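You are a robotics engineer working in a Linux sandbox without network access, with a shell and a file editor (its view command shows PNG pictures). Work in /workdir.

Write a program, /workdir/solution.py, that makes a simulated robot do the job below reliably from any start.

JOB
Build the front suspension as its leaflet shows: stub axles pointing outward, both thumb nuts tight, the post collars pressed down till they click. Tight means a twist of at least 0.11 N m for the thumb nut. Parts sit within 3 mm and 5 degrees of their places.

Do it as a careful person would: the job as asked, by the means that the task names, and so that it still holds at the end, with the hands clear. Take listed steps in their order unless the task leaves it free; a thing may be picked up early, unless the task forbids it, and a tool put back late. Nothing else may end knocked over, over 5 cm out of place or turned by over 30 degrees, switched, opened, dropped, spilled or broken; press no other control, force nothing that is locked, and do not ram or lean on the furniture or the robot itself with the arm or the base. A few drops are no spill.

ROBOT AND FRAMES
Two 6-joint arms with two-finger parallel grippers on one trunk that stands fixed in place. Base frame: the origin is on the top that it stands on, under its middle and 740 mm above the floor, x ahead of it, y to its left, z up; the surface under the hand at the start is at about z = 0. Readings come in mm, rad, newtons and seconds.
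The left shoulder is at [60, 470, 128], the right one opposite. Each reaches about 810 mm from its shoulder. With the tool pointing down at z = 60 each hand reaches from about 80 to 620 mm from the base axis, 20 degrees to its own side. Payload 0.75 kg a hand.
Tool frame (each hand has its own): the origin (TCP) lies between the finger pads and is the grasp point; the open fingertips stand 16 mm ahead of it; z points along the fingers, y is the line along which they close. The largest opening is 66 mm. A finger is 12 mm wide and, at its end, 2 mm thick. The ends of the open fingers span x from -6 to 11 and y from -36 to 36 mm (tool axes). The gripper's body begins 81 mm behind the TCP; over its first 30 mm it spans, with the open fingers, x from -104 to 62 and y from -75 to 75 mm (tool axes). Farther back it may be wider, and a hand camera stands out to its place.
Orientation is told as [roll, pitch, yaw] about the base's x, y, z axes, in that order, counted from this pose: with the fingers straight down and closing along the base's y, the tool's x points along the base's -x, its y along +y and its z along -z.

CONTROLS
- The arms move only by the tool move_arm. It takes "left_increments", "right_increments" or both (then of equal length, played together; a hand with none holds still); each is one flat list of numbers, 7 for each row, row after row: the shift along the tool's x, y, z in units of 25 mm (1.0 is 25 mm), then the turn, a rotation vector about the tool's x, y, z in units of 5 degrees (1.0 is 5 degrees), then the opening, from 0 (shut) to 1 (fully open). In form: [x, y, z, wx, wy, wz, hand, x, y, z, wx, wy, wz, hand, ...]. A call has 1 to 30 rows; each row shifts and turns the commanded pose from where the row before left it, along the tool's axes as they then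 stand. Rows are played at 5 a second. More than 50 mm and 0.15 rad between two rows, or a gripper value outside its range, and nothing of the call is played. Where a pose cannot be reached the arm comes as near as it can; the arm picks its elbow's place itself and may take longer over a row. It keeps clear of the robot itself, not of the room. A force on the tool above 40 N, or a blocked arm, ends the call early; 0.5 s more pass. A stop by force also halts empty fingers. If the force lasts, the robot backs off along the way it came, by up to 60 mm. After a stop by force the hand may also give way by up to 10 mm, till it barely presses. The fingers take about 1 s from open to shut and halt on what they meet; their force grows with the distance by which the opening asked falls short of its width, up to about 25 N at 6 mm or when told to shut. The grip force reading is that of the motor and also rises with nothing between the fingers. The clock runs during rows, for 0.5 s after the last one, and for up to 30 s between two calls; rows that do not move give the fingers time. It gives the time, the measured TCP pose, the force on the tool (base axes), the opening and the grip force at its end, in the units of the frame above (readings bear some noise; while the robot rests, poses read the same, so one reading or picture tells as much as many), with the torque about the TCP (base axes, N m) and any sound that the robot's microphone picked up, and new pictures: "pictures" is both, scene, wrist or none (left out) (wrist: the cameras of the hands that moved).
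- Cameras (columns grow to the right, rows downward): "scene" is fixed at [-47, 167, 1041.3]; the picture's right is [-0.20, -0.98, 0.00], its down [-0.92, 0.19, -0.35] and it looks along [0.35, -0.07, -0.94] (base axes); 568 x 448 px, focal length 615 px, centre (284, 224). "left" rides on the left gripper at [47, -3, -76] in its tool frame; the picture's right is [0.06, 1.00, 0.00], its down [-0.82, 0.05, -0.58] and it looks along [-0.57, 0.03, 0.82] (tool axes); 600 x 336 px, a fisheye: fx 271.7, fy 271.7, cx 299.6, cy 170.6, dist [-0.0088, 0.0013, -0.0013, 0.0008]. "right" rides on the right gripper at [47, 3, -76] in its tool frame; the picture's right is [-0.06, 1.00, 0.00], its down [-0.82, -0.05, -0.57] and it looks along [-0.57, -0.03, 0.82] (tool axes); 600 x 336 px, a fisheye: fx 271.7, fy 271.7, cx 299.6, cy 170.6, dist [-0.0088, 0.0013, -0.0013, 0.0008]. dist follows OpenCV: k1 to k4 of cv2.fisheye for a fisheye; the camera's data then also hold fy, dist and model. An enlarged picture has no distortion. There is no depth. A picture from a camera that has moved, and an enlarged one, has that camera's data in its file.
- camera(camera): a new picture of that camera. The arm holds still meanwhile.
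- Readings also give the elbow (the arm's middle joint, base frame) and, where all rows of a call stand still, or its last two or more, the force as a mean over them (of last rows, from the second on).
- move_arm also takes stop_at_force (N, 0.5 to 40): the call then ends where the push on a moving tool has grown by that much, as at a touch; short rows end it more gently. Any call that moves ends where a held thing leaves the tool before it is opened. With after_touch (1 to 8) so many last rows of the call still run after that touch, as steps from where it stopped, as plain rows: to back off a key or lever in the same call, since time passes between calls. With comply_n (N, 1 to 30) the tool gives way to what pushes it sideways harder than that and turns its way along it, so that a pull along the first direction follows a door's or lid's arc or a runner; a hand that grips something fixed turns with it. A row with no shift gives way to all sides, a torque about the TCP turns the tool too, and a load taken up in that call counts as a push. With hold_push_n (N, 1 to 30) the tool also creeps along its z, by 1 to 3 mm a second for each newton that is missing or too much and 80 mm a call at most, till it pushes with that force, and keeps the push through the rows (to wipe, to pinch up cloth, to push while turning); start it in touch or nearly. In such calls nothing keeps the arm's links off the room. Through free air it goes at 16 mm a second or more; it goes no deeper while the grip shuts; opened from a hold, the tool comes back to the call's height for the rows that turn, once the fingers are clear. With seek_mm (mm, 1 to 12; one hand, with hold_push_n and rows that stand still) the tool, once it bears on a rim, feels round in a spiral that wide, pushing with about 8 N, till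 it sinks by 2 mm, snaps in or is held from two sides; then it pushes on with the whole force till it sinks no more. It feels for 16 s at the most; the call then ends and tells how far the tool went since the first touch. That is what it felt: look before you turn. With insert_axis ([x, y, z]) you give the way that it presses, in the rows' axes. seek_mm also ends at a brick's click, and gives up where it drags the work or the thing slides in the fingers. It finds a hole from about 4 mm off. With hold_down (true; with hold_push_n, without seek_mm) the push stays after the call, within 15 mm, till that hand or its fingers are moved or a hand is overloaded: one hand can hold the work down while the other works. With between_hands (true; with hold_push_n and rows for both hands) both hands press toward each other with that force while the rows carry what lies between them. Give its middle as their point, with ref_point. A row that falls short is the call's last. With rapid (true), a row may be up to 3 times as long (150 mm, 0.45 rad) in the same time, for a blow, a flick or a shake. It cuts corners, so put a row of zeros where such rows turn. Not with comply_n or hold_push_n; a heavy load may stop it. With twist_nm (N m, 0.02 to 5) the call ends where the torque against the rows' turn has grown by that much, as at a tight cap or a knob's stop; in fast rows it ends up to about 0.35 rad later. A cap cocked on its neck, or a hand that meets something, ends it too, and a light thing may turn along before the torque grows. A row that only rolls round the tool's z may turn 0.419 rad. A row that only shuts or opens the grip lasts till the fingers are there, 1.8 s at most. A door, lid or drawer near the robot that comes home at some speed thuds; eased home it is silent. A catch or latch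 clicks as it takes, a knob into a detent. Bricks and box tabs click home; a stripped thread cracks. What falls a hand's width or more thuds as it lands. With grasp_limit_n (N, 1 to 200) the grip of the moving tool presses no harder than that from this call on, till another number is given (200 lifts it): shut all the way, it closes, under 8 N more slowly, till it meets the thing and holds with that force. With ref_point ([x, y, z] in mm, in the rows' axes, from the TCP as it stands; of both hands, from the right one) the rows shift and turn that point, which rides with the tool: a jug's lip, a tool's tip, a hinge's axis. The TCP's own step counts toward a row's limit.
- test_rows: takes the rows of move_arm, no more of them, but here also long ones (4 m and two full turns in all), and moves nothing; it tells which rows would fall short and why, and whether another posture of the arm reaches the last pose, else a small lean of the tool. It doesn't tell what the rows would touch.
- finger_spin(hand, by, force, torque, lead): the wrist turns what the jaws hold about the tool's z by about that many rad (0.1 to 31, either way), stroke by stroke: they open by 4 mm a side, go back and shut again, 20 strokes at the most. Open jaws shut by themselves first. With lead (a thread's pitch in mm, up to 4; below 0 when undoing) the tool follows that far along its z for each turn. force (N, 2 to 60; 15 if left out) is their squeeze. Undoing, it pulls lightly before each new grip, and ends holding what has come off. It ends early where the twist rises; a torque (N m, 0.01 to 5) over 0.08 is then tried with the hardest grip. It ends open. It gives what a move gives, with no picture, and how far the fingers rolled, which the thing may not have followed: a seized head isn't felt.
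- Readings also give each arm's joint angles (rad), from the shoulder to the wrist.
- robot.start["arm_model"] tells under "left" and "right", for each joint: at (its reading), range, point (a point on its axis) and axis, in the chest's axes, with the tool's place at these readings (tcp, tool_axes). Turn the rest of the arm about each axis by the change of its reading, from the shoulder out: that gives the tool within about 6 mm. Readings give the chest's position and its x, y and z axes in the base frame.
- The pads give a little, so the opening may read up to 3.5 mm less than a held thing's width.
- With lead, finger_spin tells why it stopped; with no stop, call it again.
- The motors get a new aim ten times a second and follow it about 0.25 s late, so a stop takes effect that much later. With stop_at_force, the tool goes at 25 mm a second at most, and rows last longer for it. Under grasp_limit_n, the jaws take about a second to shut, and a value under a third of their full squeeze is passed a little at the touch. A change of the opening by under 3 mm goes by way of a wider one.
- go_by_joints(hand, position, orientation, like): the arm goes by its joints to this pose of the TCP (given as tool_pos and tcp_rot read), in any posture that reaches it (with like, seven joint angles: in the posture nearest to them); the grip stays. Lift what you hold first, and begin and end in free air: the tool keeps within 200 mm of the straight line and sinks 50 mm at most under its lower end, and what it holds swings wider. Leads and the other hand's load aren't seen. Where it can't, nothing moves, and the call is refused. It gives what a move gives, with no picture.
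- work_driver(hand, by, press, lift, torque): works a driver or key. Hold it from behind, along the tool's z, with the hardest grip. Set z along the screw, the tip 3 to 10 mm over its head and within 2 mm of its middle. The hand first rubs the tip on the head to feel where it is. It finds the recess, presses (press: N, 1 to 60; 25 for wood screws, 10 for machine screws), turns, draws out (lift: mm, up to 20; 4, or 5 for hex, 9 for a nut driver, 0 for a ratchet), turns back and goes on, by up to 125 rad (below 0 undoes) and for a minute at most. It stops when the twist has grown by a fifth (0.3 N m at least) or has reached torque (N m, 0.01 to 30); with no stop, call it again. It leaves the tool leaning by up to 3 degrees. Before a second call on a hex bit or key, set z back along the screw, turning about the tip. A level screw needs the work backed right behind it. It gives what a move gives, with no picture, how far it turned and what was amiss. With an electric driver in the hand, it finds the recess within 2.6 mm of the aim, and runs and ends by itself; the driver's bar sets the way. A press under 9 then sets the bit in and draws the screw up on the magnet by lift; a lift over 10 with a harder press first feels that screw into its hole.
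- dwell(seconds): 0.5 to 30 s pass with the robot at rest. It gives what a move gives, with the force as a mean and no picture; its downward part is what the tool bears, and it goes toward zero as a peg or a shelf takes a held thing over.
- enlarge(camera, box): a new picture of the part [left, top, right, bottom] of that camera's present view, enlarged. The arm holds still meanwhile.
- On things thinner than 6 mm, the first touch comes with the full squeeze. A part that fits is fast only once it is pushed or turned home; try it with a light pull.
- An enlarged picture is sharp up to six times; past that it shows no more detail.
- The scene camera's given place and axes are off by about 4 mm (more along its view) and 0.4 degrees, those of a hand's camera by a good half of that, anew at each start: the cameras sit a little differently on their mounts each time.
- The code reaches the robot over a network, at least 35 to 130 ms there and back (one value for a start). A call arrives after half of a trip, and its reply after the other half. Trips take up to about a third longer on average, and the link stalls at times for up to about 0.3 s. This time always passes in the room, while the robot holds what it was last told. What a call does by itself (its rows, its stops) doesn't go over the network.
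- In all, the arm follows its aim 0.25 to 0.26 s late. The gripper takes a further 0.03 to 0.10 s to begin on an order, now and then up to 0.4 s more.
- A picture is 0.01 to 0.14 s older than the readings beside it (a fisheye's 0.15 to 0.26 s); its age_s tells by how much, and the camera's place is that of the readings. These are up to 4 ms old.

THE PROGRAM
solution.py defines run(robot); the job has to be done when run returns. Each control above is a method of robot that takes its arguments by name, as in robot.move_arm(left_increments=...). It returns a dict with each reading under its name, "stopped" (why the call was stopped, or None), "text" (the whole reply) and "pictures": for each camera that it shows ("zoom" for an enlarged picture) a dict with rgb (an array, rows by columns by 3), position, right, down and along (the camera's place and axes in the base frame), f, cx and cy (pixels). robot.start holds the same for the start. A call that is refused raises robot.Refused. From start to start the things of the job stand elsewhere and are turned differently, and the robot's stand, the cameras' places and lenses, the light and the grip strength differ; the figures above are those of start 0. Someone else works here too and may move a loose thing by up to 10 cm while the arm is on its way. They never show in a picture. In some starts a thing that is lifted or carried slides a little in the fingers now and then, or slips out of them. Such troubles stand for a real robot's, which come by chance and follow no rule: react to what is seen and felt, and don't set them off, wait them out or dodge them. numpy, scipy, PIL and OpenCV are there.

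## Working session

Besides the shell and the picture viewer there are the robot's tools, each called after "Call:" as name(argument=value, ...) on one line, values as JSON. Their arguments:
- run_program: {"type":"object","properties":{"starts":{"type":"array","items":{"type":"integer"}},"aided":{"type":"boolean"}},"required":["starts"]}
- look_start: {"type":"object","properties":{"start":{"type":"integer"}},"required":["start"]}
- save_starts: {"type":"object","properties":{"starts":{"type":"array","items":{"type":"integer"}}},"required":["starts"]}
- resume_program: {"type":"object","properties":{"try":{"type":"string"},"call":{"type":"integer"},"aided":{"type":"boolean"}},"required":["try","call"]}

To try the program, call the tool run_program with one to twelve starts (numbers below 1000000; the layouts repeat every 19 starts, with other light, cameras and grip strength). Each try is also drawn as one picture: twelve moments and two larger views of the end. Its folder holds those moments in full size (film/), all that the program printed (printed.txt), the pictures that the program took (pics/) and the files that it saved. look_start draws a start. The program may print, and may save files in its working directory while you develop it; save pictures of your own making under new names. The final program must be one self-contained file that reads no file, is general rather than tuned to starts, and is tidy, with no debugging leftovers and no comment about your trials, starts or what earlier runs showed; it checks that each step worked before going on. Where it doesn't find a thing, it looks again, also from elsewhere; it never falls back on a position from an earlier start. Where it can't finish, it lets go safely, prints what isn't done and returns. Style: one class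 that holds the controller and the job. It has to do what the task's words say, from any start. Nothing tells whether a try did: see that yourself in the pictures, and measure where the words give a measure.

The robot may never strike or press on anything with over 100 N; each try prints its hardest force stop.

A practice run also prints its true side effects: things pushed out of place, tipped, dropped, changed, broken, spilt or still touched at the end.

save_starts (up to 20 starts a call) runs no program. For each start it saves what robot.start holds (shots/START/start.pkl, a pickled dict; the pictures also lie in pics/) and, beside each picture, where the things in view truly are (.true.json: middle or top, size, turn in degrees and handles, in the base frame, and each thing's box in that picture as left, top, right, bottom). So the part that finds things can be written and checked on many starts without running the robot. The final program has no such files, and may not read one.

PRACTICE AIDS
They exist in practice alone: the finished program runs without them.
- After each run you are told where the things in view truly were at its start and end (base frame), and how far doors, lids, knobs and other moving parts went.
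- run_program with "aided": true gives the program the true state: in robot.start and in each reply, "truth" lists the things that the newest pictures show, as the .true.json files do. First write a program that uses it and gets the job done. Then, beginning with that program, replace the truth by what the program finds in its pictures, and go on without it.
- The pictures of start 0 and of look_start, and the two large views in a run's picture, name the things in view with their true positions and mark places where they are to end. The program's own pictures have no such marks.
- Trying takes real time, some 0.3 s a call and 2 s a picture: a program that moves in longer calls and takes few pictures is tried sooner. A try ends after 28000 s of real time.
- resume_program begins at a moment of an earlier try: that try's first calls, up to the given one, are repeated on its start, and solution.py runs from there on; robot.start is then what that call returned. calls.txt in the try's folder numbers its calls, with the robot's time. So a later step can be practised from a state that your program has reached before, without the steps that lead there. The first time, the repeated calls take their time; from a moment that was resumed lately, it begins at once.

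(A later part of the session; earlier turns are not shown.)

```bash
cd /workdir && cat src/h_job.py; cat dev/hooks.py dev/x_build.py
```

```text
    # ------------------------------------------------------------ picking up and putting down

    def inspect(self, arm, part):
        """Measures a loose part's place in a close picture."""
        kind = part.kind
        view = self.look(arm, surround(kind, part.place, 8))
        camera = self.camera_of(view)
        guesses = [turned(part.place, Z * rad(yaw), apply(part.place, kind.middle))
                   for yaw in ((0, -7, 7) if kind.likeness else (0,))]
        fit = hunt(view, camera, kind.shape, guesses, STANDING, 9)
        self.note('inspect', kind.name, fit.quality, tint_of(view, kind.shape, fit.place), twist_of(inv(part.place) @ camera @ fit.place) * [1, 1, 1, 57, 57, 57])
        if fit.quality < 0.7 * kind.clarity or not looks_like(kind, tint_of(view, kind.shape, fit.place)):
            raise LookupError(f"the {kind.name} is not where it was")
        part.place = upright(camera @ grounded(camera, fit.place))

    def seize(self, arm, part, grip, hold):
        """Comes straight down on a part and takes it with this grip."""
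        tool = part.place @ inv(grip)
        arm.opening = (hold.width + 11) / OPEN
        self.guide(arm, shifted(tool, Z * hold.clear), speed=15, rest=2)
        self.steer(arm, shifted(tool, Z * hold.clear), TIPS[None], 0.8, 1.5, tries=2)
        self.guide(arm, tool, speed=6, rest=2, free=False)
        self.steer(arm, tool, TIPS[None], 0.8, 0.7, tries=2, free=False)
        self.set_opening(arm, 0)
        self.note('grasp', arm.width, twist_of(inv(tool) @ true_tool(arm, arm.q)) * [1, 1, 1, 57, 57, 57], self.reply[arm.side + '_gripper_force'])
        if not -3.5 < arm.width - hold.width < 1.5:
            raise LookupError(f"the fingers have not closed on the {part.kind.name}")
        middle = apply(inv(grip), TIPS)
        arm.grip = shifted(grip, (apply(inv(true_tool(arm, arm.q)) @ part.place, middle) - TIPS) * [1, 0, 1])
        arm.held = part

    def pick(self, part, move):
        """Takes a part from the table as planned."""
        arm, hold = move.arm, move.hold
        grip = inv(move.tool) @ part.place
        above = self.raised(arm, reach(arm, move.tool), part.kind.height + 35)[-1]
        self.travel(arm, above, rest=3, width=min(OPEN, hold.width + 30))
        self.inspect(arm, part)
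        self.seize(arm, part, grip, hold)
        self.glide(arm, self.raised(arm, arm.q, 25), speed=12, rest=3)
        self.sight_grip(arm)

    def sight_grip(self, arm):
        """Measures how the part sits in the fingers; gives how far its holes have moved since the last look."""
        kind, back = arm.held.kind, inv(true_mount(arm))
        view = self.look(arm, surround(kind, true_tool(arm, arm.q) @ arm.grip, 6))
        to_tool = adjoint(pose(-TIPS) @ arm.grip)
        prior = to_tool.T @ spread(1.5, 0.4, 0.8, 1.0, 2.5, 1.0) @ to_tool
        fit = refine(view, kind.shape, back @ arm.grip, prior, view.fingers, (20, 12, 7, 5, 4))
        self.note('grip', kind.name, fit.quality, fit.count, to_tool @ twist_of(inv(back @ arm.grip) @ fit.place) * [1, 1, 1, 57, 57, 57], arm.width)
        before, arm.grip = arm.grip, inv(back) @ fit.place
        return norm(apply(arm.grip, kind.shape.holes) - apply(before, kind.shape.holes), axis=1).max()

    def let_go(self, arm, height):
        """Opens the fingers a little and lifts them straight off the part to this height."""
        arm.held = None
        self.set_opening(arm, arm.width + 7)
        self.glide(arm, self.raised(arm, arm.q, height), speed=12, rest=3)

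    def put_down(self, arm, place):
        part = arm.held
        self.travel(arm, self.raised(arm, reach(arm, place @ inv(arm.grip), strict=False), 15)[-1], rest=2)
        self.sight_grip(arm)
        self.guide(arm, shifted(place, -Z) @ inv(arm.grip), speed=5, rest=2, free=False)
        part.place = upright(true_tool(arm, arm.q) @ arm.grip)
        self.let_go(arm, part.kind.height + 15)

    # ------------------------------------------------------------ fitting

    def in_the_way(self, view, drift, skip=None):
        """The fingers, what they hold and the fitted parts, in the camera's frame."""
        arm, back = view.arm, inv(self.camera_of(view)) @ drift
        return view.fingers + self.load_of(arm, inv(true_mount(arm))) + \
            [(part.kind.shape, back @ part.place) for part in self.parts if part.fitted and part is not skip]

    def sight_drift(self, arm, step):
        """The shift of the work against this arm's readings, as a picture from here shows it."""
        seat = self.seat_of(step)
        view = self.look(arm, np.r_[apply(self.chassis, CHASSIS.corners), apply(seat, step.kind.shape.corners)])
        camera = self.camera_of(view)
        fit = refine(view, CHASSIS, inv(camera) @ self.chassis, spread(.6, .6, .5, .2, .2, .25),
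                     self.in_the_way(view, np.eye(4)), (10, 6, 4, 4))
        drift = camera @ fit.place @ inv(self.chassis)
        self.note('chassis', fit.quality, fit.count, twist_of(inv(self.chassis) @ camera @ fit.place) * [1, 1, 1, 57, 57, 57])
        if step.base:
            base = step.base.part
            fit = refine(view, base.kind.shape, inv(camera) @ drift @ base.place, spread(.3, .3, .3, .4, .4, 1),
                         self.in_the_way(view, drift, base), (10, 6, 4, 4))
            self.note('base', fit.quality, fit.count, twist_of(inv(drift @ base.place) @ camera @ fit.place) * [1, 1, 1, 57, 57, 57])
            base.place = inv(drift) @ camera @ fit.place
        return drift

    def sink(self, arm, place, push):
        """Leads the held part to so far under this place; gives how high its holes then stand over theirs."""
        self.guide(arm, shifted(place, -Z * push) @ inv(arm.grip), speed=3, rest=2, free=False)
        holes = arm.held.kind.shape.holes
        self.note('sink', push, (apply(true_tool(arm, arm.q) @ arm.grip, holes) - apply(place, holes)).ravel(), self.reply.get(arm.side + '_mean force'))
        return (apply(true_tool(arm, arm.q) @ arm.grip, holes) - apply(place, holes))[:, 2].mean()

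    def engage(self, arm, place):
        """Brings the holes over the pins' tips, where the part has this place, and a little way on to them."""
        kind = arm.held.kind
        for offset in [(0, 0), (0, 0), *circle(1.1, count=6), *circle(2.2, count=10)]:
            goal = shifted(place, [*offset, 0])
            self.guide(arm, shifted(goal, Z * 7) @ inv(arm.grip), speed=8, rest=2)
            self.sight_grip(arm)
            self.guide(arm, shifted(goal, Z * 3) @ inv(arm.grip), speed=8, rest=2)
            self.steer(arm, shifted(goal, Z * 2.5) @ inv(arm.grip), apply(arm.grip, kind.shape.holes), 0.4, 1.2, tries=4)
            self.note('engage', offset[0], offset[1], (apply(true_tool(arm, arm.q) @ arm.grip, kind.shape.holes) - apply(goal, kind.shape.holes)).ravel())
            height = self.sink(arm, goal, 5)
            if -3.5 < height < -1.6:
                height = self.sink(arm, goal, 8)
            if height < -3.5:
                return
        raise RuntimeError(f"the {kind.name} does not go on to its pins")

    def lower(self, arm, place):
        """Lowers the held part along its pins, pushing harder till it is down; a collar has to click."""
        clicks = self.clicks
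        for push in (2, 5, 9, 14):
            height = self.sink(arm, place, push)
            if self.clicks > clicks if arm.held.kind is COLLAR else height < 1.5:
                return True
        return False

    def sight_fitted(self, arm, part, place, drift, entry):
        """Where a part stands on its pins, at this place or up to entry higher."""
        kind = part.kind
        view = self.look(arm, np.r_[surround(kind, place, 10), shifted(place, Z * entry / 2)[None, :3, 3]])
        camera, others = self.camera_of(view), self.in_the_way(view, drift, part)
        reach_px = int(2 * view.f / norm(camera[:3, 3] - place[:3, 3]))
        fits = []
        for height in np.arange(0, entry, 4):
            guess = inv(camera) @ shifted(place, Z * height)
            fits += [refine(view, kind.shape, start, spread(.5, .5, 2, 1, 1, 3), others, (10, 6, 4, 4), anchor=guess)
                     for start in (guess, slide(view, kind.shape, guess, others, reach_px)[1])]
        fit = max(fits, key=lambda fit: fit.quality * (1 + 0.2 * (norm((camera @ fit.place - place)[:3, 3]) < 2.5)))
        self.note('check', kind.name, fit.quality, fit.count, twist_of(inv(place) @ camera @ fit.place) * [1, 1, 1, 57, 57, 57], np.array([f.quality for f in fits[:2]]), max(f.quality for f in fits[4:] or fits))
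        if fit.quality < 0.55 * kind.clarity:
            raise LookupError(f"the {kind.name} is not on its pins")
        return camera @ fit.place

    def mount(self, arm, step, hold):
        """Threads the part in the hand on to its pins, lowers it and sees that it has stayed in its seat."""
        part, clutter = arm.held, self.clutter()
        kind, seat = part.kind, self.seat_of(step)
        spin = min(turns_of(kind, 10), key=lambda spin: self.strain(arm, seat @ spin @ inv(arm.grip), step.entry + 6,
                                                                    arm.width + 3, clutter))
        tool = seat @ spin @ inv(arm.grip)
        hover = reach(arm, shifted(tool, Z * (step.entry + 10) - 10 * unit(tool[:3, 0] * [1, 1, 0])))
        if hover is None:
            hover = reach(arm, shifted(tool, Z * (step.entry + 7)), strict=False)
        self.travel(arm, hover, rest=3)
        drift = self.sight_drift(arm, step)
        seat = drift @ self.seat_of(step) @ spin
        self.engage(arm, shifted(seat, Z * step.entry))
        rest = shifted(seat, Z * THREAD * (kind is NUT))
        for _ in range(3):
            down = self.lower(arm, rest)
            self.let_go(arm, seat[2, 3] + step.entry + 8)
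            part.place = self.sight_fitted(arm, part, rest, drift, step.entry)
            miss = twist_of(inv(rest) @ part.place)
            if (down or kind is not COLLAR) and miss[2] < 3 and (abs(miss[5]) < rad(3) or not kind.likeness):
                part.place, part.fitted, step.part = self.seat_of(step) @ spin, True, part
                return
            self.seize(arm, part, arm.grip, hold)
        raise RuntimeError(f"the {kind.name} does not go down to its seat")

    # ------------------------------------------------------------ tightening a nut

    def nut_hold(self, arm, seat):
        """The least lean, and the joint angles, with which a hand can begin a stroke on a nut."""
        for lean in np.arange(0, 9, 1.5):
            tool = hand_pose((0, 0, 0), self.heading(arm, seat[:3, 3]), -rad(lean))
            q = reach(arm, shifted(tool, apply(seat, Z * 8) - apply(tool, PINCH)))
            if q is not None:
                return lean + max(0, 0.8 - q[2]), np.r_[q[:5], STROKE]
        return np.inf, None

    def tighten(self, step):
        """Turns a nut down stroke by stroke till its twist stops the wrist."""
        arm = min(self.arms, key=lambda arm: self.nut_hold(arm, self.seat_of(step))[0] + 0.2 * (arm is not self.active))
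        self.activate(arm)
        q = self.nut_hold(arm, self.seat_of(step))[1]
        self.travel(arm, (self.raised(arm, q, step.seat[2, 3] + 24) or [q])[-1], rest=3, width=28)
        drift = self.sight_drift(arm, step)
        seat = drift @ self.seat_of(step)
        lean, q = self.nut_hold(arm, seat)
        self.note('tighten', arm.side, lean)
        tool = true_tool(arm, q)
        press = reach(arm, shifted(tool, -Z * 2), q, strict=False) - q
        self.guide(arm, shifted(tool, Z * 14), speed=8, rest=2)
        self.guide(arm, tool, speed=5, rest=2, free=False)
        tight, stops = False, 0
        for stroke in range(22):
            self.steer(arm, tool, PINCH[None], 1.0, 1.2, tries=3, free=False)
            self.ease(arm)
            self.set_opening(arm, 0)
            self.play(arm, [arm.command + press])
            a = apply(inv(seat) @ true_tool(arm, arm.q), PINCH); w = arm.width
            if self.roll(arm, -STROKE, twist_nm=0.08):
                self.note('seated', arm.q[5], apply(inv(seat) @ true_tool(arm, arm.q), PINCH))
                tight = self.roll(arm, arm.q[5] - 0.7, pace=0.05, twist_nm=TIGHT)
                stops += 1
                if tight:
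                    self.note('more', self.roll(arm, arm.q[5] - 0.4, pace=0.04, twist_nm=1.25 * TIGHT))
            self.note('stroke', stroke, a, w, apply(inv(seat) @ true_tool(arm, arm.q), PINCH), arm.q[5], arm.width, tight)
            self.ease(arm)
            self.set_opening(arm, 28)
            if tight or stops == 4:
                break
            self.roll(arm, STROKE)
        self.glide(arm, self.raised(arm, arm.q, seat[2, 3] + step.entry + 8), speed=12, rest=3)
        height = (self.sight_fitted(arm, step.part, seat, drift, step.entry) - seat)[2, 3]
        if not tight or height > 3:
            self.left_undone.append(f"a {step.kind.name} may not be tight")

    # ------------------------------------------------------------ the job

    def next_move(self, step):
        """The loose part for this step that is easiest to bring, and its first move."""
        seat = self.seat_of(step)[:3, 3]
        for part in sorted((part for part in self.loose() if part.kind is step.kind),
                           key=lambda part: norm(part.place[:3, 3] - seat)):
            if move := self.plan(part, step):
                return part, move
        return None, None

    def do(self, step):
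        for _ in range(10):
            part, move = self.next_move(step)
            if move is None:
                for part in self.loose():
                    part.place = None
                self.survey()
                part, move = self.next_move(step)
            if move is None:
                raise RuntimeError(f"no {step.kind.name} was found within reach")
            arm = move.arm
            self.note('plan', step.kind.name, part.place[:3, 3], arm.side, move.cost, np.degrees(tilt_of(move.tool @ pose(rotation=DOWN))), move.stop is not None)
            self.activate(arm)
            try:
                self.pick(part, move)
                if move.stop is not None:
                    self.put_down(arm, move.stop)
                    continue
                self.mount(arm, step, move.hold)
                if step.kind is NUT:
                    self.tighten(step)
                return
            except LookupError as trouble:
                self.note('LOST', repr(trouble), true_tool(arm, arm.q)[:3, 3])
                part.place, part.fitted = None, False
                spot = true_tool(arm, arm.q)[:3, 3]
                self.let_go(arm, 110)
                self.survey(spot)
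        raise RuntimeError(f"the {step.kind.name} could not be brought to its seat")

    def prepare(self):
        self.find_chassis()
        for index, arm in enumerate(self.arms):
            self.calibrate(arm)
            self.sight_leaflet(arm, index)
        self.survey()

    def withdraw(self):
        """Lays down what a hand still holds and takes both arms out of the way."""
        for arm in self.arms:
            if arm.held:
                self.put_down(arm, upright(arm.held.place))
            self.park(arm)

import pickle, time, os, glob
np.set_printoptions(precision=2, suppress=True, linewidth=250)
LOG = open('log.txt', 'w')
T0 = time.time()
def say(*a):
    print('%4.0f %3.0f c%d v%d' % (B.reply['time_s'], time.process_time(), B.robot.n, len(B.views) - 1), *['%.2f' % x if isinstance(x, float) else x for x in a], file=LOG, flush=True)
class Counter:
    def __init__(self, robot): self.r, self.n, self.start, self.Refused = robot, 0, robot.start, robot.Refused
    def __getattr__(self, name):
        def f(**a):
            self.n += 1
            return getattr(self.r, name)(**a)
        return f
class Dev(SuspensionBuilder):
    views = []
    tag = ''
    def note(self, *a): say(*a)
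    def look(self, arm, points=None, frame=None):
        v = super().look(arm, points, frame)
        v.n = len(self.views)
        self.views.append(dict(side=arm.side, q=v.q, f=v.f, centre=v.centre, width=arm.width, tag=self.tag, error=arm.error.copy(),
                               held=arm.held and arm.held.kind.name, grip=arm.grip, chassis=self.chassis, call=self.robot.n,
                               parts=[(p.kind.name, p.place, p.fitted) for p in self.parts]))
        return v
    def survey(self, around=None):
        self.tag = 'survey'; super().survey(around); self.tag = ''; say('surveyed; missing', [p.kind.name for p in self.parts if p.place is None])
    def call(self, control, **a):
        r = super().call(control, **a)
        if r['stopped'] or 'out of reach' in r['text']: say('STOP', control, r['stopped'], [l for l in r['text'].split('\n') if 'reach' in l])
        snd = [l for l in r['text'].split('\n') if any(w in l.lower() for w in ('sound', 'click', 'thud', 'crack', 'microph', 'heard'))]
        if snd: say('SOUND', snd, {k: v for k, v in r.items() if 'sound' in k})
        return r
    moves = []
    def glide(self, arm, waypoints, **o):
        rec = dict(side=arm.side, q0=arm.q.copy(), c0=arm.command.copy(), band=arm.band.copy(), goal=np.array(waypoints[-1]) if len(waypoints) else None, o=o, n=self.robot.n + 1, tag=self.tag, held=bool(arm.held))
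        r = super().glide(arm, waypoints, **o)
        self.moves.append({**rec, 'q1': arm.q.copy(), 'c1': arm.command.copy(), 'F': self.reply[arm.side + '_force'], 'T': self.reply[arm.side + '_torque']})
        return r
    def state(self):
        ix = lambda x, L: next((k for k, y in enumerate(L) if y is x), None)
        return dict(arms=[{**a.__dict__, 'held': ix(a.held, self.parts)} for a in self.arms], chassis=self.chassis, cov=self.covariance, leaf=[(s is LEAFLET, p) for s, p in self.leaflets], strays=self.strays,
                    sight=[(a.side, q, p, w) for a, q, p, w in self.sightings], parts=[{k: v for k, v in p.__dict__.items() if k != 'kind'} for p in self.parts],
                    steps=[ix(s.part, self.parts) for s in self.steps], active=ix(self.active, self.arms))
    def save(self):
        os.makedirs('st', exist_ok=True); pickle.dump(self.state(), open('st/%d.pkl' % self.robot.n, 'wb')); say('SAVED')
    def restore(self, f):
        d = pickle.load(open(f, 'rb')); self.robot.n = int(os.path.basename(f)[:-4])
        self.arms = [Record(**{**a, 'held': None if a['held'] is None else self.parts[a['held']]}) for a in d['arms']]
        self.chassis, self.covariance = d['chassis'], d['cov']
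        self.leaflets = [(LEAFLET if s else LEAFLET_ZONE, p) for s, p in d.get('leaf', [])]; self.strays = d.get('strays', [])
        self.sightings = [(self.arms[s == 'right'], q, p, w) for s, q, p, w in d['sight']]
        for p, e in zip(self.parts, d['parts']): p.__dict__.update(e)
        for s, k in zip(self.steps, d['steps']): s.part = None if k is None else self.parts[k]
        self.active = None if d['active'] is None else self.arms[d['active']]
    def dump(self):
        pickle.dump(dict(moves=self.moves, views=self.views, arms=[{k: v for k, v in a.__dict__.items() if k != 'held'} for a in self.arms], chassis=self.chassis, leaf=[(s is LEAFLET, p) for s, p in self.leaflets],
                         sight=[(a.side, q, p, w) for a, q, p, w in self.sightings]), open('dump.pkl', 'wb'))
    def report(self):
        for arm in self.arms:
            say(arm.side, 'off', np.degrees(arm.error[:6]), 'cam', arm.error[6:9], np.degrees(arm.error[9:12]), 'foot', arm.error[12:15], np.degrees(arm.error[15:]))
        say('chassis', self.chassis[:2, 3], np.degrees(yaw_of(self.chassis)))
        E = np.array([twist_of(inv(self.sighting_rates(a, q)[0]) @ p) for a, q, p, w in self.sightings])
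        say('resid', np.sqrt((E ** 2).mean(0)) * [1, 1, 1, 57, 57, 57], 'max', abs(E[:, :3]).max())
def main(robot, body, state=None):
    global B
    if state:
        start = robot.start; robot.start = pickle.load(open('/workdir/shots/0/start.pkl', 'rb'))
    B = Dev(Counter(robot))
    if state:
        B.restore(state); B.reply = robot.start = start
    try:
        body(B)
    except Exception:
        import traceback; print("CRASH", traceback.format_exc().replace("\n", " | ")[-500:]); say("CRASH", traceback.format_exc())
    finally:
        B.dump(); print('wall %.0f cpu %.0f' % (time.time() - T0, time.process_time()))
def body(b):
    if b.chassis is None:
        b.prepare(); b.report()
    try:
        for step in b.steps:
            if step.part is None:
                b.save(); b.do(step)
    except RuntimeError as e:
        say('GAVE UP', e); print('GAVE UP', e)
    b.save(); b.withdraw(); print(b.left_undone)
def run(robot): main(robot, body)
```

```bash
cd /workdir && ls; ls runs | tail -30; ls runs/022_start38; cat runs/022_start38/printed.txt | head -80; cat mv.py | head -40; cat lib.py | head -60
```

```text
an11.py
an11b.py
an7.py
an7b.py
an7c.py
an9.py
det.py
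det2.py
det3.py
det4.py
dev
findch.py
fit_c7.py
fitf.py
fitp.py
fitp2.py
grid.py
leaf.py
leaf2.py
lib.py
mk.sh
models.py
mos.py
mv.py
old
pics
rect.py
runs
shots
solution.py
spr.py
spr2.py
src
start0
t1.py
tmp
013_start33
013_start35
013_start36
013_start37
014_start22
014_start31
014_start35
014_start36
015_start35
016_start35
017_start35
018_start35
019_start35
020_start35
021_start35
022_start38
022_start39
022_start42
022_start45
022_start46
022_start49
022_start50
022_start52
022_start55
022_start56
023_start38
023_start46
023_start55
024_start55
025_start39
calls.txt
dump.pkl
film
film.png
log.txt
pics
printed.txt
solution.py
st
[]
wall 1835 cpu 89
from lib import *
import sys
np.set_printoptions(precision=1)
R=load(sys.argv[1]); a,b=int(sys.argv[2]),int(sys.argv[3])
for m in R.moves:
    if a<=m['n']<=b and m['goal'] is not None:
        arm=R.arms[m['side']]; t0,t1,g=[true_tool(arm,m[k]) for k in ('q0','q1','goal')]
        i=lambda x:(x*1000).round().astype(int)[:5]
        print(m['n'],m['side'][0],'want',(g-t0)[:3,3],'miss',(t1-g)[:3,3],'dq',i(m['goal']-m['q0']),'qerr',i(m['q1']-m['goal']),'lag',i(m['q1']-m['c1']),'band',i(m['band'][0]),i(m['band'][1]),'q2 %.2f'%m['q1'][2],'F',np.array(m['F']))
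import os,glob,pickle,json
os.environ.setdefault('OMP_NUM_THREADS','1')
open('/workdir/tmp/all.py','w').write(_s:=''.join(open(f).read() for f in sorted(glob.glob('/workdir/src/*.py')))); exec(compile(_s,'/workdir/tmp/all.py','exec'))
from PIL import Image
np.set_printoptions(precision=2,suppress=True,linewidth=220)
def loadpic(f):
    d=json.load(open(f.replace('.png','.json')));d['rgb']=np.array(Image.open(f).convert('RGB'));return d
def load(run):
    d=pickle.load(open(run+'/dump.pkl','rb')); R=Record(**d); R.arms={a['side']:Record(**{'held':None,**a}) for a in d['arms']}
    R.files=sorted(glob.glob(run+'/pics/*zoom.png')); return R
def getview(R,k):
    p=loadpic(R.files[k]); v=view_of(p); m=R.views[k]; v.rgb=p['rgb']; v.arm=R.arms[m['side']]; v.q=m['q']; v.meta=m
    v.fingers=fingers_at(inv(true_mount(v.arm)),m['width']); v.camera=true_tool(v.arm,v.q)@true_mount(v.arm); return v
def draw(v,items,scale=2):
    im=cv2.resize(v.rgb,None,fx=scale,fy=scale,interpolation=cv2.INTER_CUBIC)
    for k,it in enumerate(items):
        sh,pl=it[:2]; oth=it[2] if len(it)>2 else ()
        seen,px,n,w=trace(v,sh,pl,oth)
        for p,ww in zip((px+0.5)*scale-0.5,w):
            if ww>0.1: cv2.circle(im,(int(round(p[0])),int(round(p[1]))),0 if scale<2 else 1,[(0,255,0),(255,0,255),(0,255,255),(255,255,0)][k%4],-1)
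    return im
```

View /workdir/runs/022_start38/film.png

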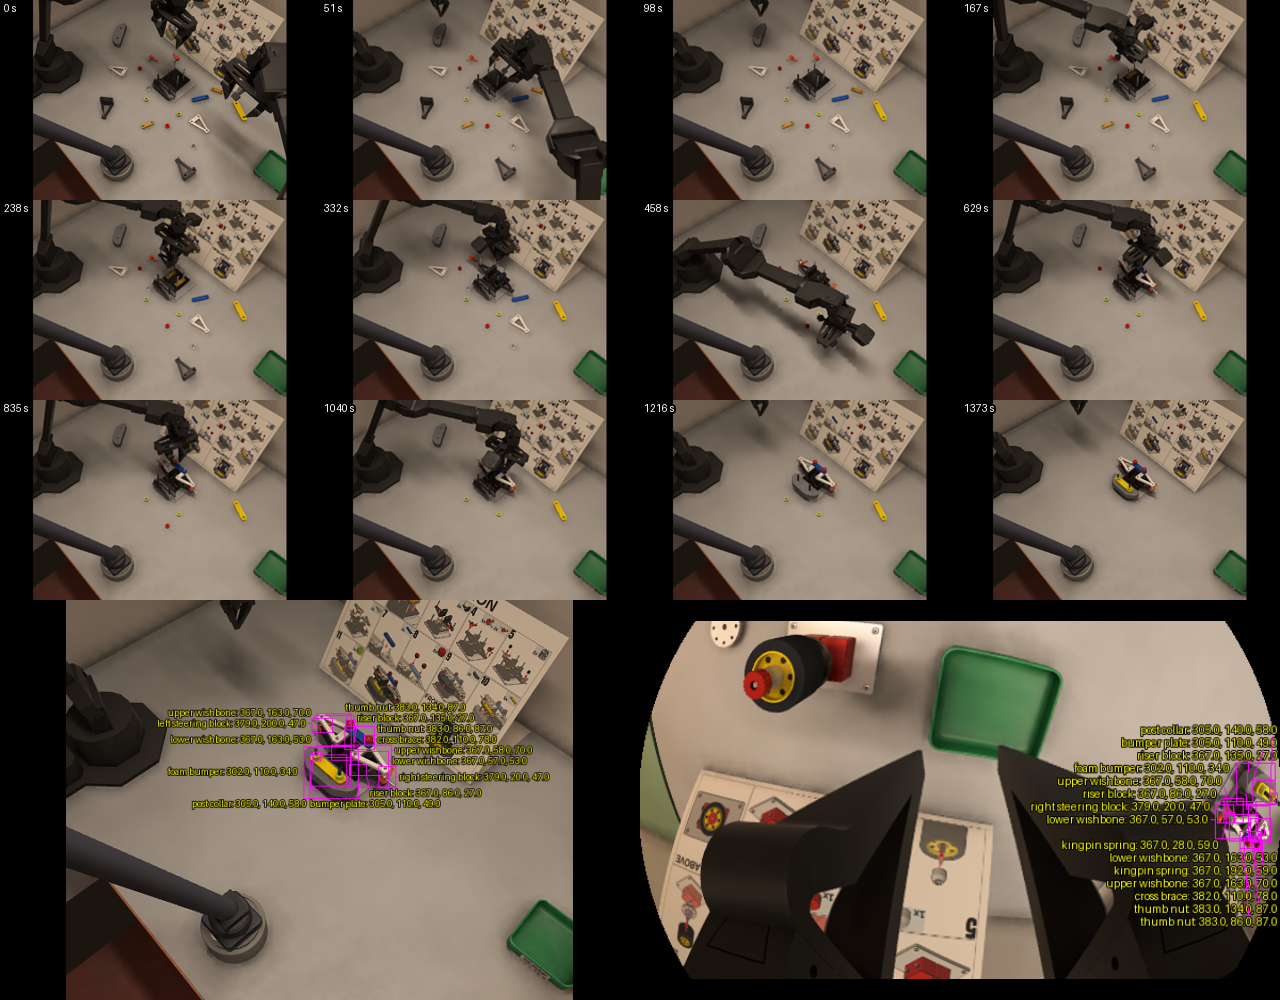

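```bash
cd /workdir && grep -n -B6 -A30 "plan cross brace" runs/022_start46/log.txt | cut -c1-260 | head -90
```

```text
157- 743  99 c380 v95 grip upper wishbone 0.60 315.28 [-0.03  0.02 -0.17  0.12 -0.06 -0.08] 13.20
158- 750  99 c385 v95 engage 0 0 [ 0.17  0.75  0.1   0.17  0.78  0.09  0.11  0.77 -0.18]
159- 752  99 c386 v95 sink 5 [ 0.01  0.06 -5.25  0.01  0.08 -5.23 -0.01  0.07 -5.16] [6.72, -13.51, 2.01]
160- 755  99 c387 v95 sink 2 [1.2  0.29 1.04 1.2  0.3  0.88 1.17 0.29 1.09] [1.87, -4.03, 12.7]
161- 758 100 c390 v96 check upper wishbone 0.50 657.62 [-0.28 -0.41  1.2  -1.94 -0.13 -0.18] [0.5 0.5] 0.33
162- 758 100 c390 v96 SAVED
163: 758 101 c390 v96 plan cross brace [256.99 -88.03   0.  ] right 3.67 35.00 True
164- 774 102 c393 v97 inspect cross brace 0.70 [-0.61  0.57  0.32] [-0.28  0.23 -0.1  -0.02 -0.03 -0.03]
165- 776 102 c394 v97 STOP move_arm stopped in row 5 (right hand): the force on the tool passed its limit at 47 N (the readings are from after the stop); the commanded pose is now the measured one []
166- 778 102 c395 v97 STOP move_arm stopped in row 6 (right hand): the force on the tool passed its limit at 40 N (the readings are from after the stop); the commanded pose is now the measured one []
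167- 787 102 c400 v97 grasp 0.00 [ 6.11 -2.52 -7.71  1.04  0.32  1.11] 16.10
168- 787 102 c400 v97 LOST LookupError('the fingers have not closed on the cross brace') [245.75 -87.09  26.44]
169- 804 111 c406 v99 surveyed; missing []
170: 804 111 c406 v99 plan cross brace [256.73 -87.51   0.  ] right 3.67 35.00 True
171- 814 112 c408 v100 inspect cross brace 0.74 [-0.6   0.64  0.25] [-0.17 -0.37  0.18 -0.02 -0.05  0.32]
172- 816 112 c409 v100 STOP move_arm stopped in row 5 (right hand): the force on the tool passed its limit at 49 N (the readings are from after the stop); the commanded pose is now the measured one []
173- 818 112 c410 v100 STOP move_arm stopped in row 5 (right hand): the force on the tool passed its limit at 40 N (the readings are from after the stop); the commanded pose is now the measured one []
174- 819 112 c411 v100 STOP move_arm stopped in row 5 (right hand): the force on the tool passed its limit at 43 N (the readings are from after the stop); the commanded pose is now the measured one []
175- 821 112 c412 v100 STOP move_arm stopped in row 6 (right hand): the force on the tool passed its limit at 41 N (the readings are from after the stop); the commanded pose is now the measured one []
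176- 822 112 c413 v100 STOP move_arm stopped in row 4 (right hand): the force on the tool passed its limit at 40 N (the readings are from after the stop); the commanded pose is now the measured one []
177- 824 112 c414 v100 STOP move_arm stopped in row 5 (right hand): the force on the tool passed its limit at 43 N (the readings are from after the stop); the commanded pose is now the measured one []
178- 825 112 c415 v100 grasp 0.00 [ 35.12  -9.49 -49.51   4.78   3.41   4.27] 17.40
179- 825 112 c415 v100 LOST LookupError('the fingers have not closed on the cross brace') [244.39 -80.29  77.31]
180- 841 121 c421 v102 surveyed; missing []
181: 841 122 c421 v102 plan cross brace [256.64 -88.03   0.  ] right 3.67 35.00 True
182- 852 122 c423 v103 inspect cross brace 0.74 [-0.62  0.62  0.35] [-0.07  0.01  0.15 -0.   -0.06  0.24]
183- 861 123 c429 v103 grasp 15.50 [ 0.14  0.22  0.44 -0.21  0.06 -0.26] 21.70
184- 863 123 c431 v104 grip cross brace 0.68 296.83 [ 0.33 -0.12 -0.12 -0.04  0.54 -0.26] 15.50
185- 873 123 c433 v104 STOP move_arm stopped in row 9 (right hand): the force on the tool passed its limit at 47 N (the readings are from after the stop); the commanded pose is now the measured one []
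186- 873 123 c434 v105 grip cross brace 0.85 298.81 [-0.31 -0.    0.2  -0.23 -1.86 -0.05] 15.50
187- 875 123 c435 v105 STOP move_arm stopped in row 9 (right hand): the force on the tool passed its limit at 45 N (the readings are from after the stop); the commanded pose is now the measured one []
```

```bash
cd /workdir && grep -n -A22 "plan left steering" runs/022_start50/log.txt | cut -c1-240 | head -90
```

```text
59: 323  53 c159 v43 plan left steering block [ 251.73 -145.12    0.  ] right 0.00 0.00 True
60- 330  53 c161 v44 inspect left steering block 0.47 [ 0.91 -0.64 -0.62] [ 0.31 -1.17 -0.22  0.03 -0.04 -0.77]
61- 337  53 c166 v44 grasp 13.30 [-0.72  0.15 -0.78 -0.16 -0.04  0.13] 32.90
62- 339  53 c168 v45 grip left steering block 0.49 352.37 [-0.35 -0.09  0.29  0.28 -0.01 -0.21] 13.30
63- 342  53 c170 v46 grip left steering block 0.46 353.06 [ 0.11  0.02 -0.21 -0.17 -0.11  0.01] 13.30
64: 348  53 c173 v46 plan left steering block [139.02  -8.63   0.  ] left 0.00 0.00 False
65- 355  54 c176 v47 inspect left steering block 0.39 [ 0.98 -0.59 -0.77] [-0.43  0.37  0.36 -0.02 -0.02 -0.04]
66- 362  54 c180 v47 grasp 13.30 [-0.79  0.42  0.46  0.01  0.    0.2 ] 32.80
67- 364  54 c182 v48 grip left steering block 0.35 268.34 [-0.18 -0.01  0.16 -0.19  0.37 -0.21] 13.30
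68- 367  54 c184 v49 chassis 0.39 373.76 [-0.08 -0.26  0.04 -0.04 -0.08 -0.32]
69- 367  54 c184 v49 base 0.61 309.94 [ 0.18  0.11 -0.03 -0.24 -0.06  0.24]
70- 369  54 c186 v50 grip left steering block 0.40 268.39 [ 0.02 -0.04 -0.29 -0.16 -0.53  0.09] 13.30
71- 372  54 c188 v50 engage 0 0 [ 0.15 -0.11  1.84]
72- 373  54 c189 v50 sink 5 [ 1.66 -0.99 -0.91] [3.4, -3.55, 16.0]
73- 375  55 c191 v51 grip left steering block 0.42 268.40 [ 0.02  0.01 -0.05 -0.3   0.03 -0.03] 13.30
74- 382  55 c196 v51 engage 0 0 [ 0.87 -0.98  3.5 ]
75- 384  55 c197 v51 sink 5 [ 1.26 -0.78 -1.05] [1.22, -1.78, 13.79]
76- 386  55 c199 v52 grip left steering block 0.41 268.60 [ 0.03 -0.03  0.06 -0.07  0.23  0.03] 13.30
77- 390  55 c202 v52 engage 1.10 0.00 [-0.38  0.1   2.47]
78- 392  55 c203 v52 sink 5 [-1.12  0.69 -5.02] [1.48, -1.25, 4.08]
79- 395  55 c204 v52 sink 2 [-0.98  0.29 -0.33] [2.13, -0.66, 7.82]
80- 398  56 c207 v53 check left steering block 0.46 452.07 [-0.64  0.19 -0.12 -0.98  0.41 -0.24] [0.46 0.46] 0.45
81- 398  56 c207 v53 SAVED
82- 398  56 c207 v53 plan right steering block [ 215.35 -226.64    0.  ] right 1.23 0.00 False
83- 408  56 c210 v54 inspect right steering block 0.44 [ 0.9  -0.49 -0.46] [ 0.05  0.18 -0.    0.07  0.14 -1.1 ]
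84- 417  56 c216 v54 grasp 13.30 [ 0.03 -0.31  0.18  0.14 -0.04 -0.23] 33.10
85- 419  56 c218 v55 grip right steering block 0.41 255.67 [-0.03 -0.04  0.37  0.    1.13  0.14] 13.30
86- 427  57 c221 v56 chassis 0.48 326.04 [ 0.19 -0.22 -0.11  0.01 -0.09  0.18]
```

```bash
cd /workdir && sed -n 86,175p runs/022_start50/log.txt | cut -c1-200; ls runs/022_start50/pics | head; ls runs/022_start50/film
```

```text
 427  57 c221 v56 chassis 0.48 326.04 [ 0.19 -0.22 -0.11  0.01 -0.09  0.18]
 427  57 c221 v56 base 0.54 264.08 [-0.14 -0.01 -0.   -0.21 -0.1  -0.12]
 429  57 c223 v57 grip right steering block 0.46 267.24 [ 0.14 -0.02 -0.48  0.09 -0.63  0.18] 13.30
 436  57 c228 v57 engage 0 0 [-0.43 -0.31 -0.37]
 438  57 c229 v57 sink 5 [ 0.39  0.39 -1.48] [2.85, 5.45, 5.62]
 439  57 c231 v58 grip right steering block 0.46 267.57 [ 0.02  0.01  0.04 -0.29  0.14 -0.07] 13.30
 442  57 c233 v58 engage 0 0 [0.17 0.1  3.26]
 444  57 c234 v58 sink 5 [ 0.3   0.99 -0.63] [1.85, 3.92, 4.14]
 445  57 c236 v59 grip right steering block 0.46 268.29 [ 0.01  0.01 -0.02 -0.07  0.03 -0.02] 13.30
 452  57 c241 v59 engage 1.10 0.00 [-0.03  0.24  4.09]
 454  57 c242 v59 sink 5 [-0.66 -0.42 -2.22] [3.45, 5.55, 11.19]
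 456  57 c243 v59 sink 8 [  0.07   0.09 -10.22] [0.15, 1.4, 3.38]
 459  57 c244 v59 sink 2 [ 0.29 -0.09 -1.05] [2.72, 3.28, 12.29]
 463  58 c247 v60 check right steering block 0.53 440.97 [-0.2   0.25 -0.37  1.1  -0.09  0.2 ] [0.5  0.49] 0.53
 463  58 c247 v60 SAVED
 463  59 c247 v60 plan kingpin spring [210.05  -5.11   0.  ] left 0.00 0.00 False
 472  60 c250 v61 inspect kingpin spring 0.38 [-0.01 -0.02  0.05] [-0.48  1.21  0.46 -0.03 -0.08  0.33]
 481  60 c256 v61 grasp 10.80 [-0.34  0.71  0.94 -0.22  0.04 -0.08] 33.00
 483  60 c258 v62 grip kingpin spring 0.41 99.34 [-0.72 -0.    0.11  0.61 -3.11 -0.01] 10.80
 487  60 c260 v63 chassis 0.55 506.23 [-0.14 -0.24 -0.02 -0.17  0.01 -0.08]
 487  60 c260 v63 base 0.38 186.19 [-0.05  0.15 -0.07 -0.27 -0.12 -0.16]
 489  60 c262 v64 grip kingpin spring 0.40 100.79 [ 0.06  0.06 -0.19 -0.38  0.04 -0.01] 10.80
 492  60 c264 v64 engage 0 0 [-0.19  0.22  3.3 ]
 494  60 c265 v64 sink 5 [-0.8   0.74 -5.87] [0.48, -1.51, 3.81]
 496  60 c266 v64 sink 2 [-0.29  0.29 -0.11] [1.81, -1.65, 10.41]
 499  61 c269 v65 check kingpin spring 0.33 84.47 [ 0.01 -0.   -1.92 -0.06 -0.14 -0.25] [0.33 0.33] 0.23
 499  61 c269 v65 SAVED
 499  62 c269 v65 plan kingpin spring [80.59 51.39  0.  ] right 0.84 8.00 False
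 508  63 c272 v66 inspect kingpin spring 0.49 [-0.02  0.02  0.29] [ 0.12  1.59 -0.1  -0.09 -0.22 -0.81]
 518  63 c279 v66 grasp 10.80 [-0.62  0.03  0.97  0.12 -0.2  -0.12] 33.00
 520  63 c281 v67 grip kingpin spring 0.46 98.75 [-0.21  0.03  0.95  0.2  -0.13  0.07] 10.80
 528  64 c284 v68 chassis 0.70 490.21 [ 0.43 -0.02  0.1   0.16  0.04  0.03]
 528  64 c284 v68 base 0.49 252.74 [-0.11  0.33 -0.1  -0.1   0.05 -0.11]
 530  64 c286 v69 grip kingpin spring 0.46 98.15 [-0.17 -0.04  0.39  0.06  0.1  -0.01] 10.80
 537  64 c291 v69 engage 0 0 [ 0.19 -0.5   3.38]
 539  64 c292 v69 sink 5 [-0.05 -0.48 -3.23] [-1.64, -2.39, 2.03]
 541  64 c293 v69 sink 8 [ 0.16 -0.28 -7.62] [1.19, 1.21, 3.78]
 543  64 c294 v69 sink 2 [-0.52 -0.4  -0.93] [0.89, 1.65, 4.19]
 546  64 c297 v70 check kingpin spring 0.51 119.51 [-0.44  0.34  2.27 -0.96 -0.62 -0.08] [0.36 0.45] 0.51
 546  64 c297 v70 SAVED
 546  64 c297 v70 plan upper wishbone [340.22 210.06   0.  ] left 0.00 0.00 False
 555  65 c300 v71 inspect upper wishbone 0.48 [ 0.04 -0.04  0.23] [-0.28  0.22  1.05 -0.3  -0.14 -0.05]
 566  65 c307 v71 grasp 13.10 [-0.84 -1.45  0.14  0.19 -0.01 -0.09] 32.90
 568  65 c309 v72 grip upper wishbone 0.40 288.83 [ 0.47 -0.02 -0.68 -0.43  0.09 -0.16] 13.10
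 570  66 c311 v73 chassis 0.80 279.02 [-0.03  0.2   0.45 -0.06 -0.1  -0.08]
 570  66 c311 v73 base 0.38 345.12 [ 0.2  -0.1  -0.13 -0.21 -0.24  0.06]
 572  66 c313 v74 grip upper wishbone 0.50 300.92 [ 0.24 -0.01 -0.4  -0.33  0.91  0.05] 13.10
 574  66 c314 v74 engage 0 0 [ 0.06 -0.01  2.71  0.06  0.16  2.61 -0.25  0.07  2.84]
 575  66 c315 v74 sink 5 [-0.19 -1.02 -2.01 -0.19 -1.04 -1.82 -0.15 -1.04 -2.15] [4.6, -6.31, 2.68]
 577  66 c316 v74 sink 8 [-0.22 -0.89 -7.62 -0.22 -0.95 -7.64 -0.11 -0.93 -7.8 ] [0.51, -1.22, 3.8]
 580  66 c317 v74 sink 2 [-0.03 -1.23  0.97 -0.03 -1.19  0.97 -0.09 -1.21  0.78] [1.79, -4.85, 13.34]
 583  67 c320 v75 check upper wishbone 0.44 586.33 [ 0.17 -0.95  0.53 -0.27  1.39  0.27] [0.44 0.44] 0.43
 583  67 c320 v75 SAVED
 583  67 c320 v75 plan upper wishbone [ 296.2  -210.23    0.  ] right 0.16 0.00 False
 593  68 c323 v76 inspect upper wishbone 0.50 [ 0.05 -0.05 -0.01] [-0.99  0.61  0.28 -0.26  0.02 -0.12]
 602  68 c329 v76 grasp 13.10 [ 0.37 -0.48 -0.52  0.1  -0.06  0.06] 33.00
 604  68 c331 v77 grip upper wishbone 0.51 265.43 [ 0.13  0.07 -0.65  0.11  0.63 -0.01] 13.10
 608  68 c333 v78 chassis 0.74 508.87 [ 0.4   0.2   0.02  0.06 -0.05  0.04]
 608  68 c333 v78 base 0.41 405.09 [ 0.09  0.03 -0.07  0.16  0.24  0.54]
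 610  69 c335 v79 grip upper wishbone 0.56 264.16 [ 0.2   0.02 -0.4  -0.3   0.7   0.06] 13.10
 617  69 c340 v79 engage 0 0 [ 0.85 -0.3   1.14  0.85 -0.15  1.17  0.58 -0.23  1.12]
 619  69 c341 v79 sink 5 [ 0.95  0.86 -4.75  0.96  0.68 -4.95  1.28  0.77 -4.88] [9.59, 17.75, 2.48]
 622  69 c342 v79 sink 2 [0.81 0.57 2.13 0.81 0.69 2.01 0.59 0.63 1.92] [7.17, 14.64, 3.6]
 624  69 c343 v79 sink 5 [0.78 0.62 1.31 0.78 0.66 1.06 0.71 0.64 0.75] [7.13, 15.7, 5.77]
 627  70 c346 v80 check upper wishbone 0.46 484.47 [-0.68 -0.56  2.23 -0.65  0.86  0.31] [0.45 0.45] 0.40
 627  70 c346 v80 SAVED
 627  71 c346 v80 plan cross brace [ 536.63 -203.02    0.  ] right 6.04 35.00 True
 633  71 c348 v81 inspect cross brace 0.66 [-0.61  0.64  0.12] [-0.49 -1.08  0.54  0.   -0.05  0.08]
 644  71 c355 v81 grasp 15.40 [ 2.82 -1.99  0.12  0.29  0.46  0.24] 33.10
 646  71 c357 v82 grip cross brace 0.72 292.11 [ 0.64 -0.03 -0.34 -0.    0.48 -0.12] 15.40
 651  72 c358 v82 STOP move_arm None ["right hand out of reach, approached as far as the arm can: row 19 (row 19: the arm would meet the robot's body; short by 9.0 mm and 0.0 rad)"]
 651  72 c359 v83 grip cross brace 0.74 289.43 [ 0.15  0.03  0.05 -0.14 -0.22 -0.1 ] 15.20
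 652  72 c360 v83 STOP move_arm None ["right hand out of reach, approached as far as the arm can: row 1 (row 1: the arm would meet the robot's body; short by 6.0 mm and 0.0 rad)"]
 654  72 c362 v83 plan cross brace [133.06 -24.22   0.  ] left 0.00 0.00 False
 664  73 c365 v84 inspect cross brace 0.53 [-0.68  0.62 -0.47] [-0.28 -0.23 -0.17 -0.    0.02  0.13]
 674  73 c372 v84 grasp 15.40 [-0.74  0.99  1.35 -0.2  -0.2   0.15] 32.90
 676  73 c374 v85 grip cross brace 0.54 319.31 [-0.19 -0.02  0.51 -0.   -0.02 -0.18] 15.40
 680  73 c376 v86 chassis 0.73 471.89 [-0.02  0.39  0.44  0.02  0.01  0.09]
 682  74 c378 v87 grip cross brace 0.57 323.37 [ 0.1   0.03 -0.22 -0.33  0.28  0.06] 15.40
 689  74 c383 v87 engage 0 0 [ 0.75 -0.22  3.14  0.69 -0.22  3.29]
 690  74 c384 v87 sink 5 [-0.49 -0.36 -4.55 -0.48 -0.36 -4.32] [2.11, -2.66, 4.01]
 693  74 c385 v87 sink 2 [ 0.01 -0.4   0.01  0.24 -0.4   0.27] [2.62, -3.64, 9.03]
 696  74 c388 v88 check cross brace 0.48 378.85 [ 0.19 -0.22  0.79  0.36  0.24  0.34] [0.48 0.48] 0.37
 696  74 c388 v88 SAVED
 696  76 c388 v88 plan thumb nut [136.    46.03   0.  ] left 0.00 0.00 False
 703  76 c390 v89 inspect thumb nut 0.25 [ 1.37 -0.1  -0.69] [ 0.69 -1.05  0.13 -0.05  0.03  0.43]
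 710  76 c395 v89 grasp 14.70 [-0.37  0.04  0.59  0.07  0.07 -0.05] 33.10
 712  76 c397 v90 grip thumb nut 0.29 107.00 [-0.64  0.    0.43  0.04  0.21 -0.01] 14.70
 716  77 c399 v91 chassis 0.71 253.20 [ 0.02  0.14  0.15  0.02 -0.07 -0.07]
 718  77 c401 v92 grip thumb nut 0.23 107.00 [ 0.12  0.01 -0.21 -0.1   0.57 -0.01] 14.50
000_left.json
000_left.png
000_right.json
000_right.png
000_scene.json
000_scene.png
004_zoom.json
004_zoom.png
007_zoom.json
007_zoom.png
00_0s.png
01_51s.png
02_95s.png
03_166s.png
04_236s.png
05_334s.png
06_463s.png
07_637s.png
08_837s.png
09_1034s.png
10_1208s.png
11_1346s.png
```

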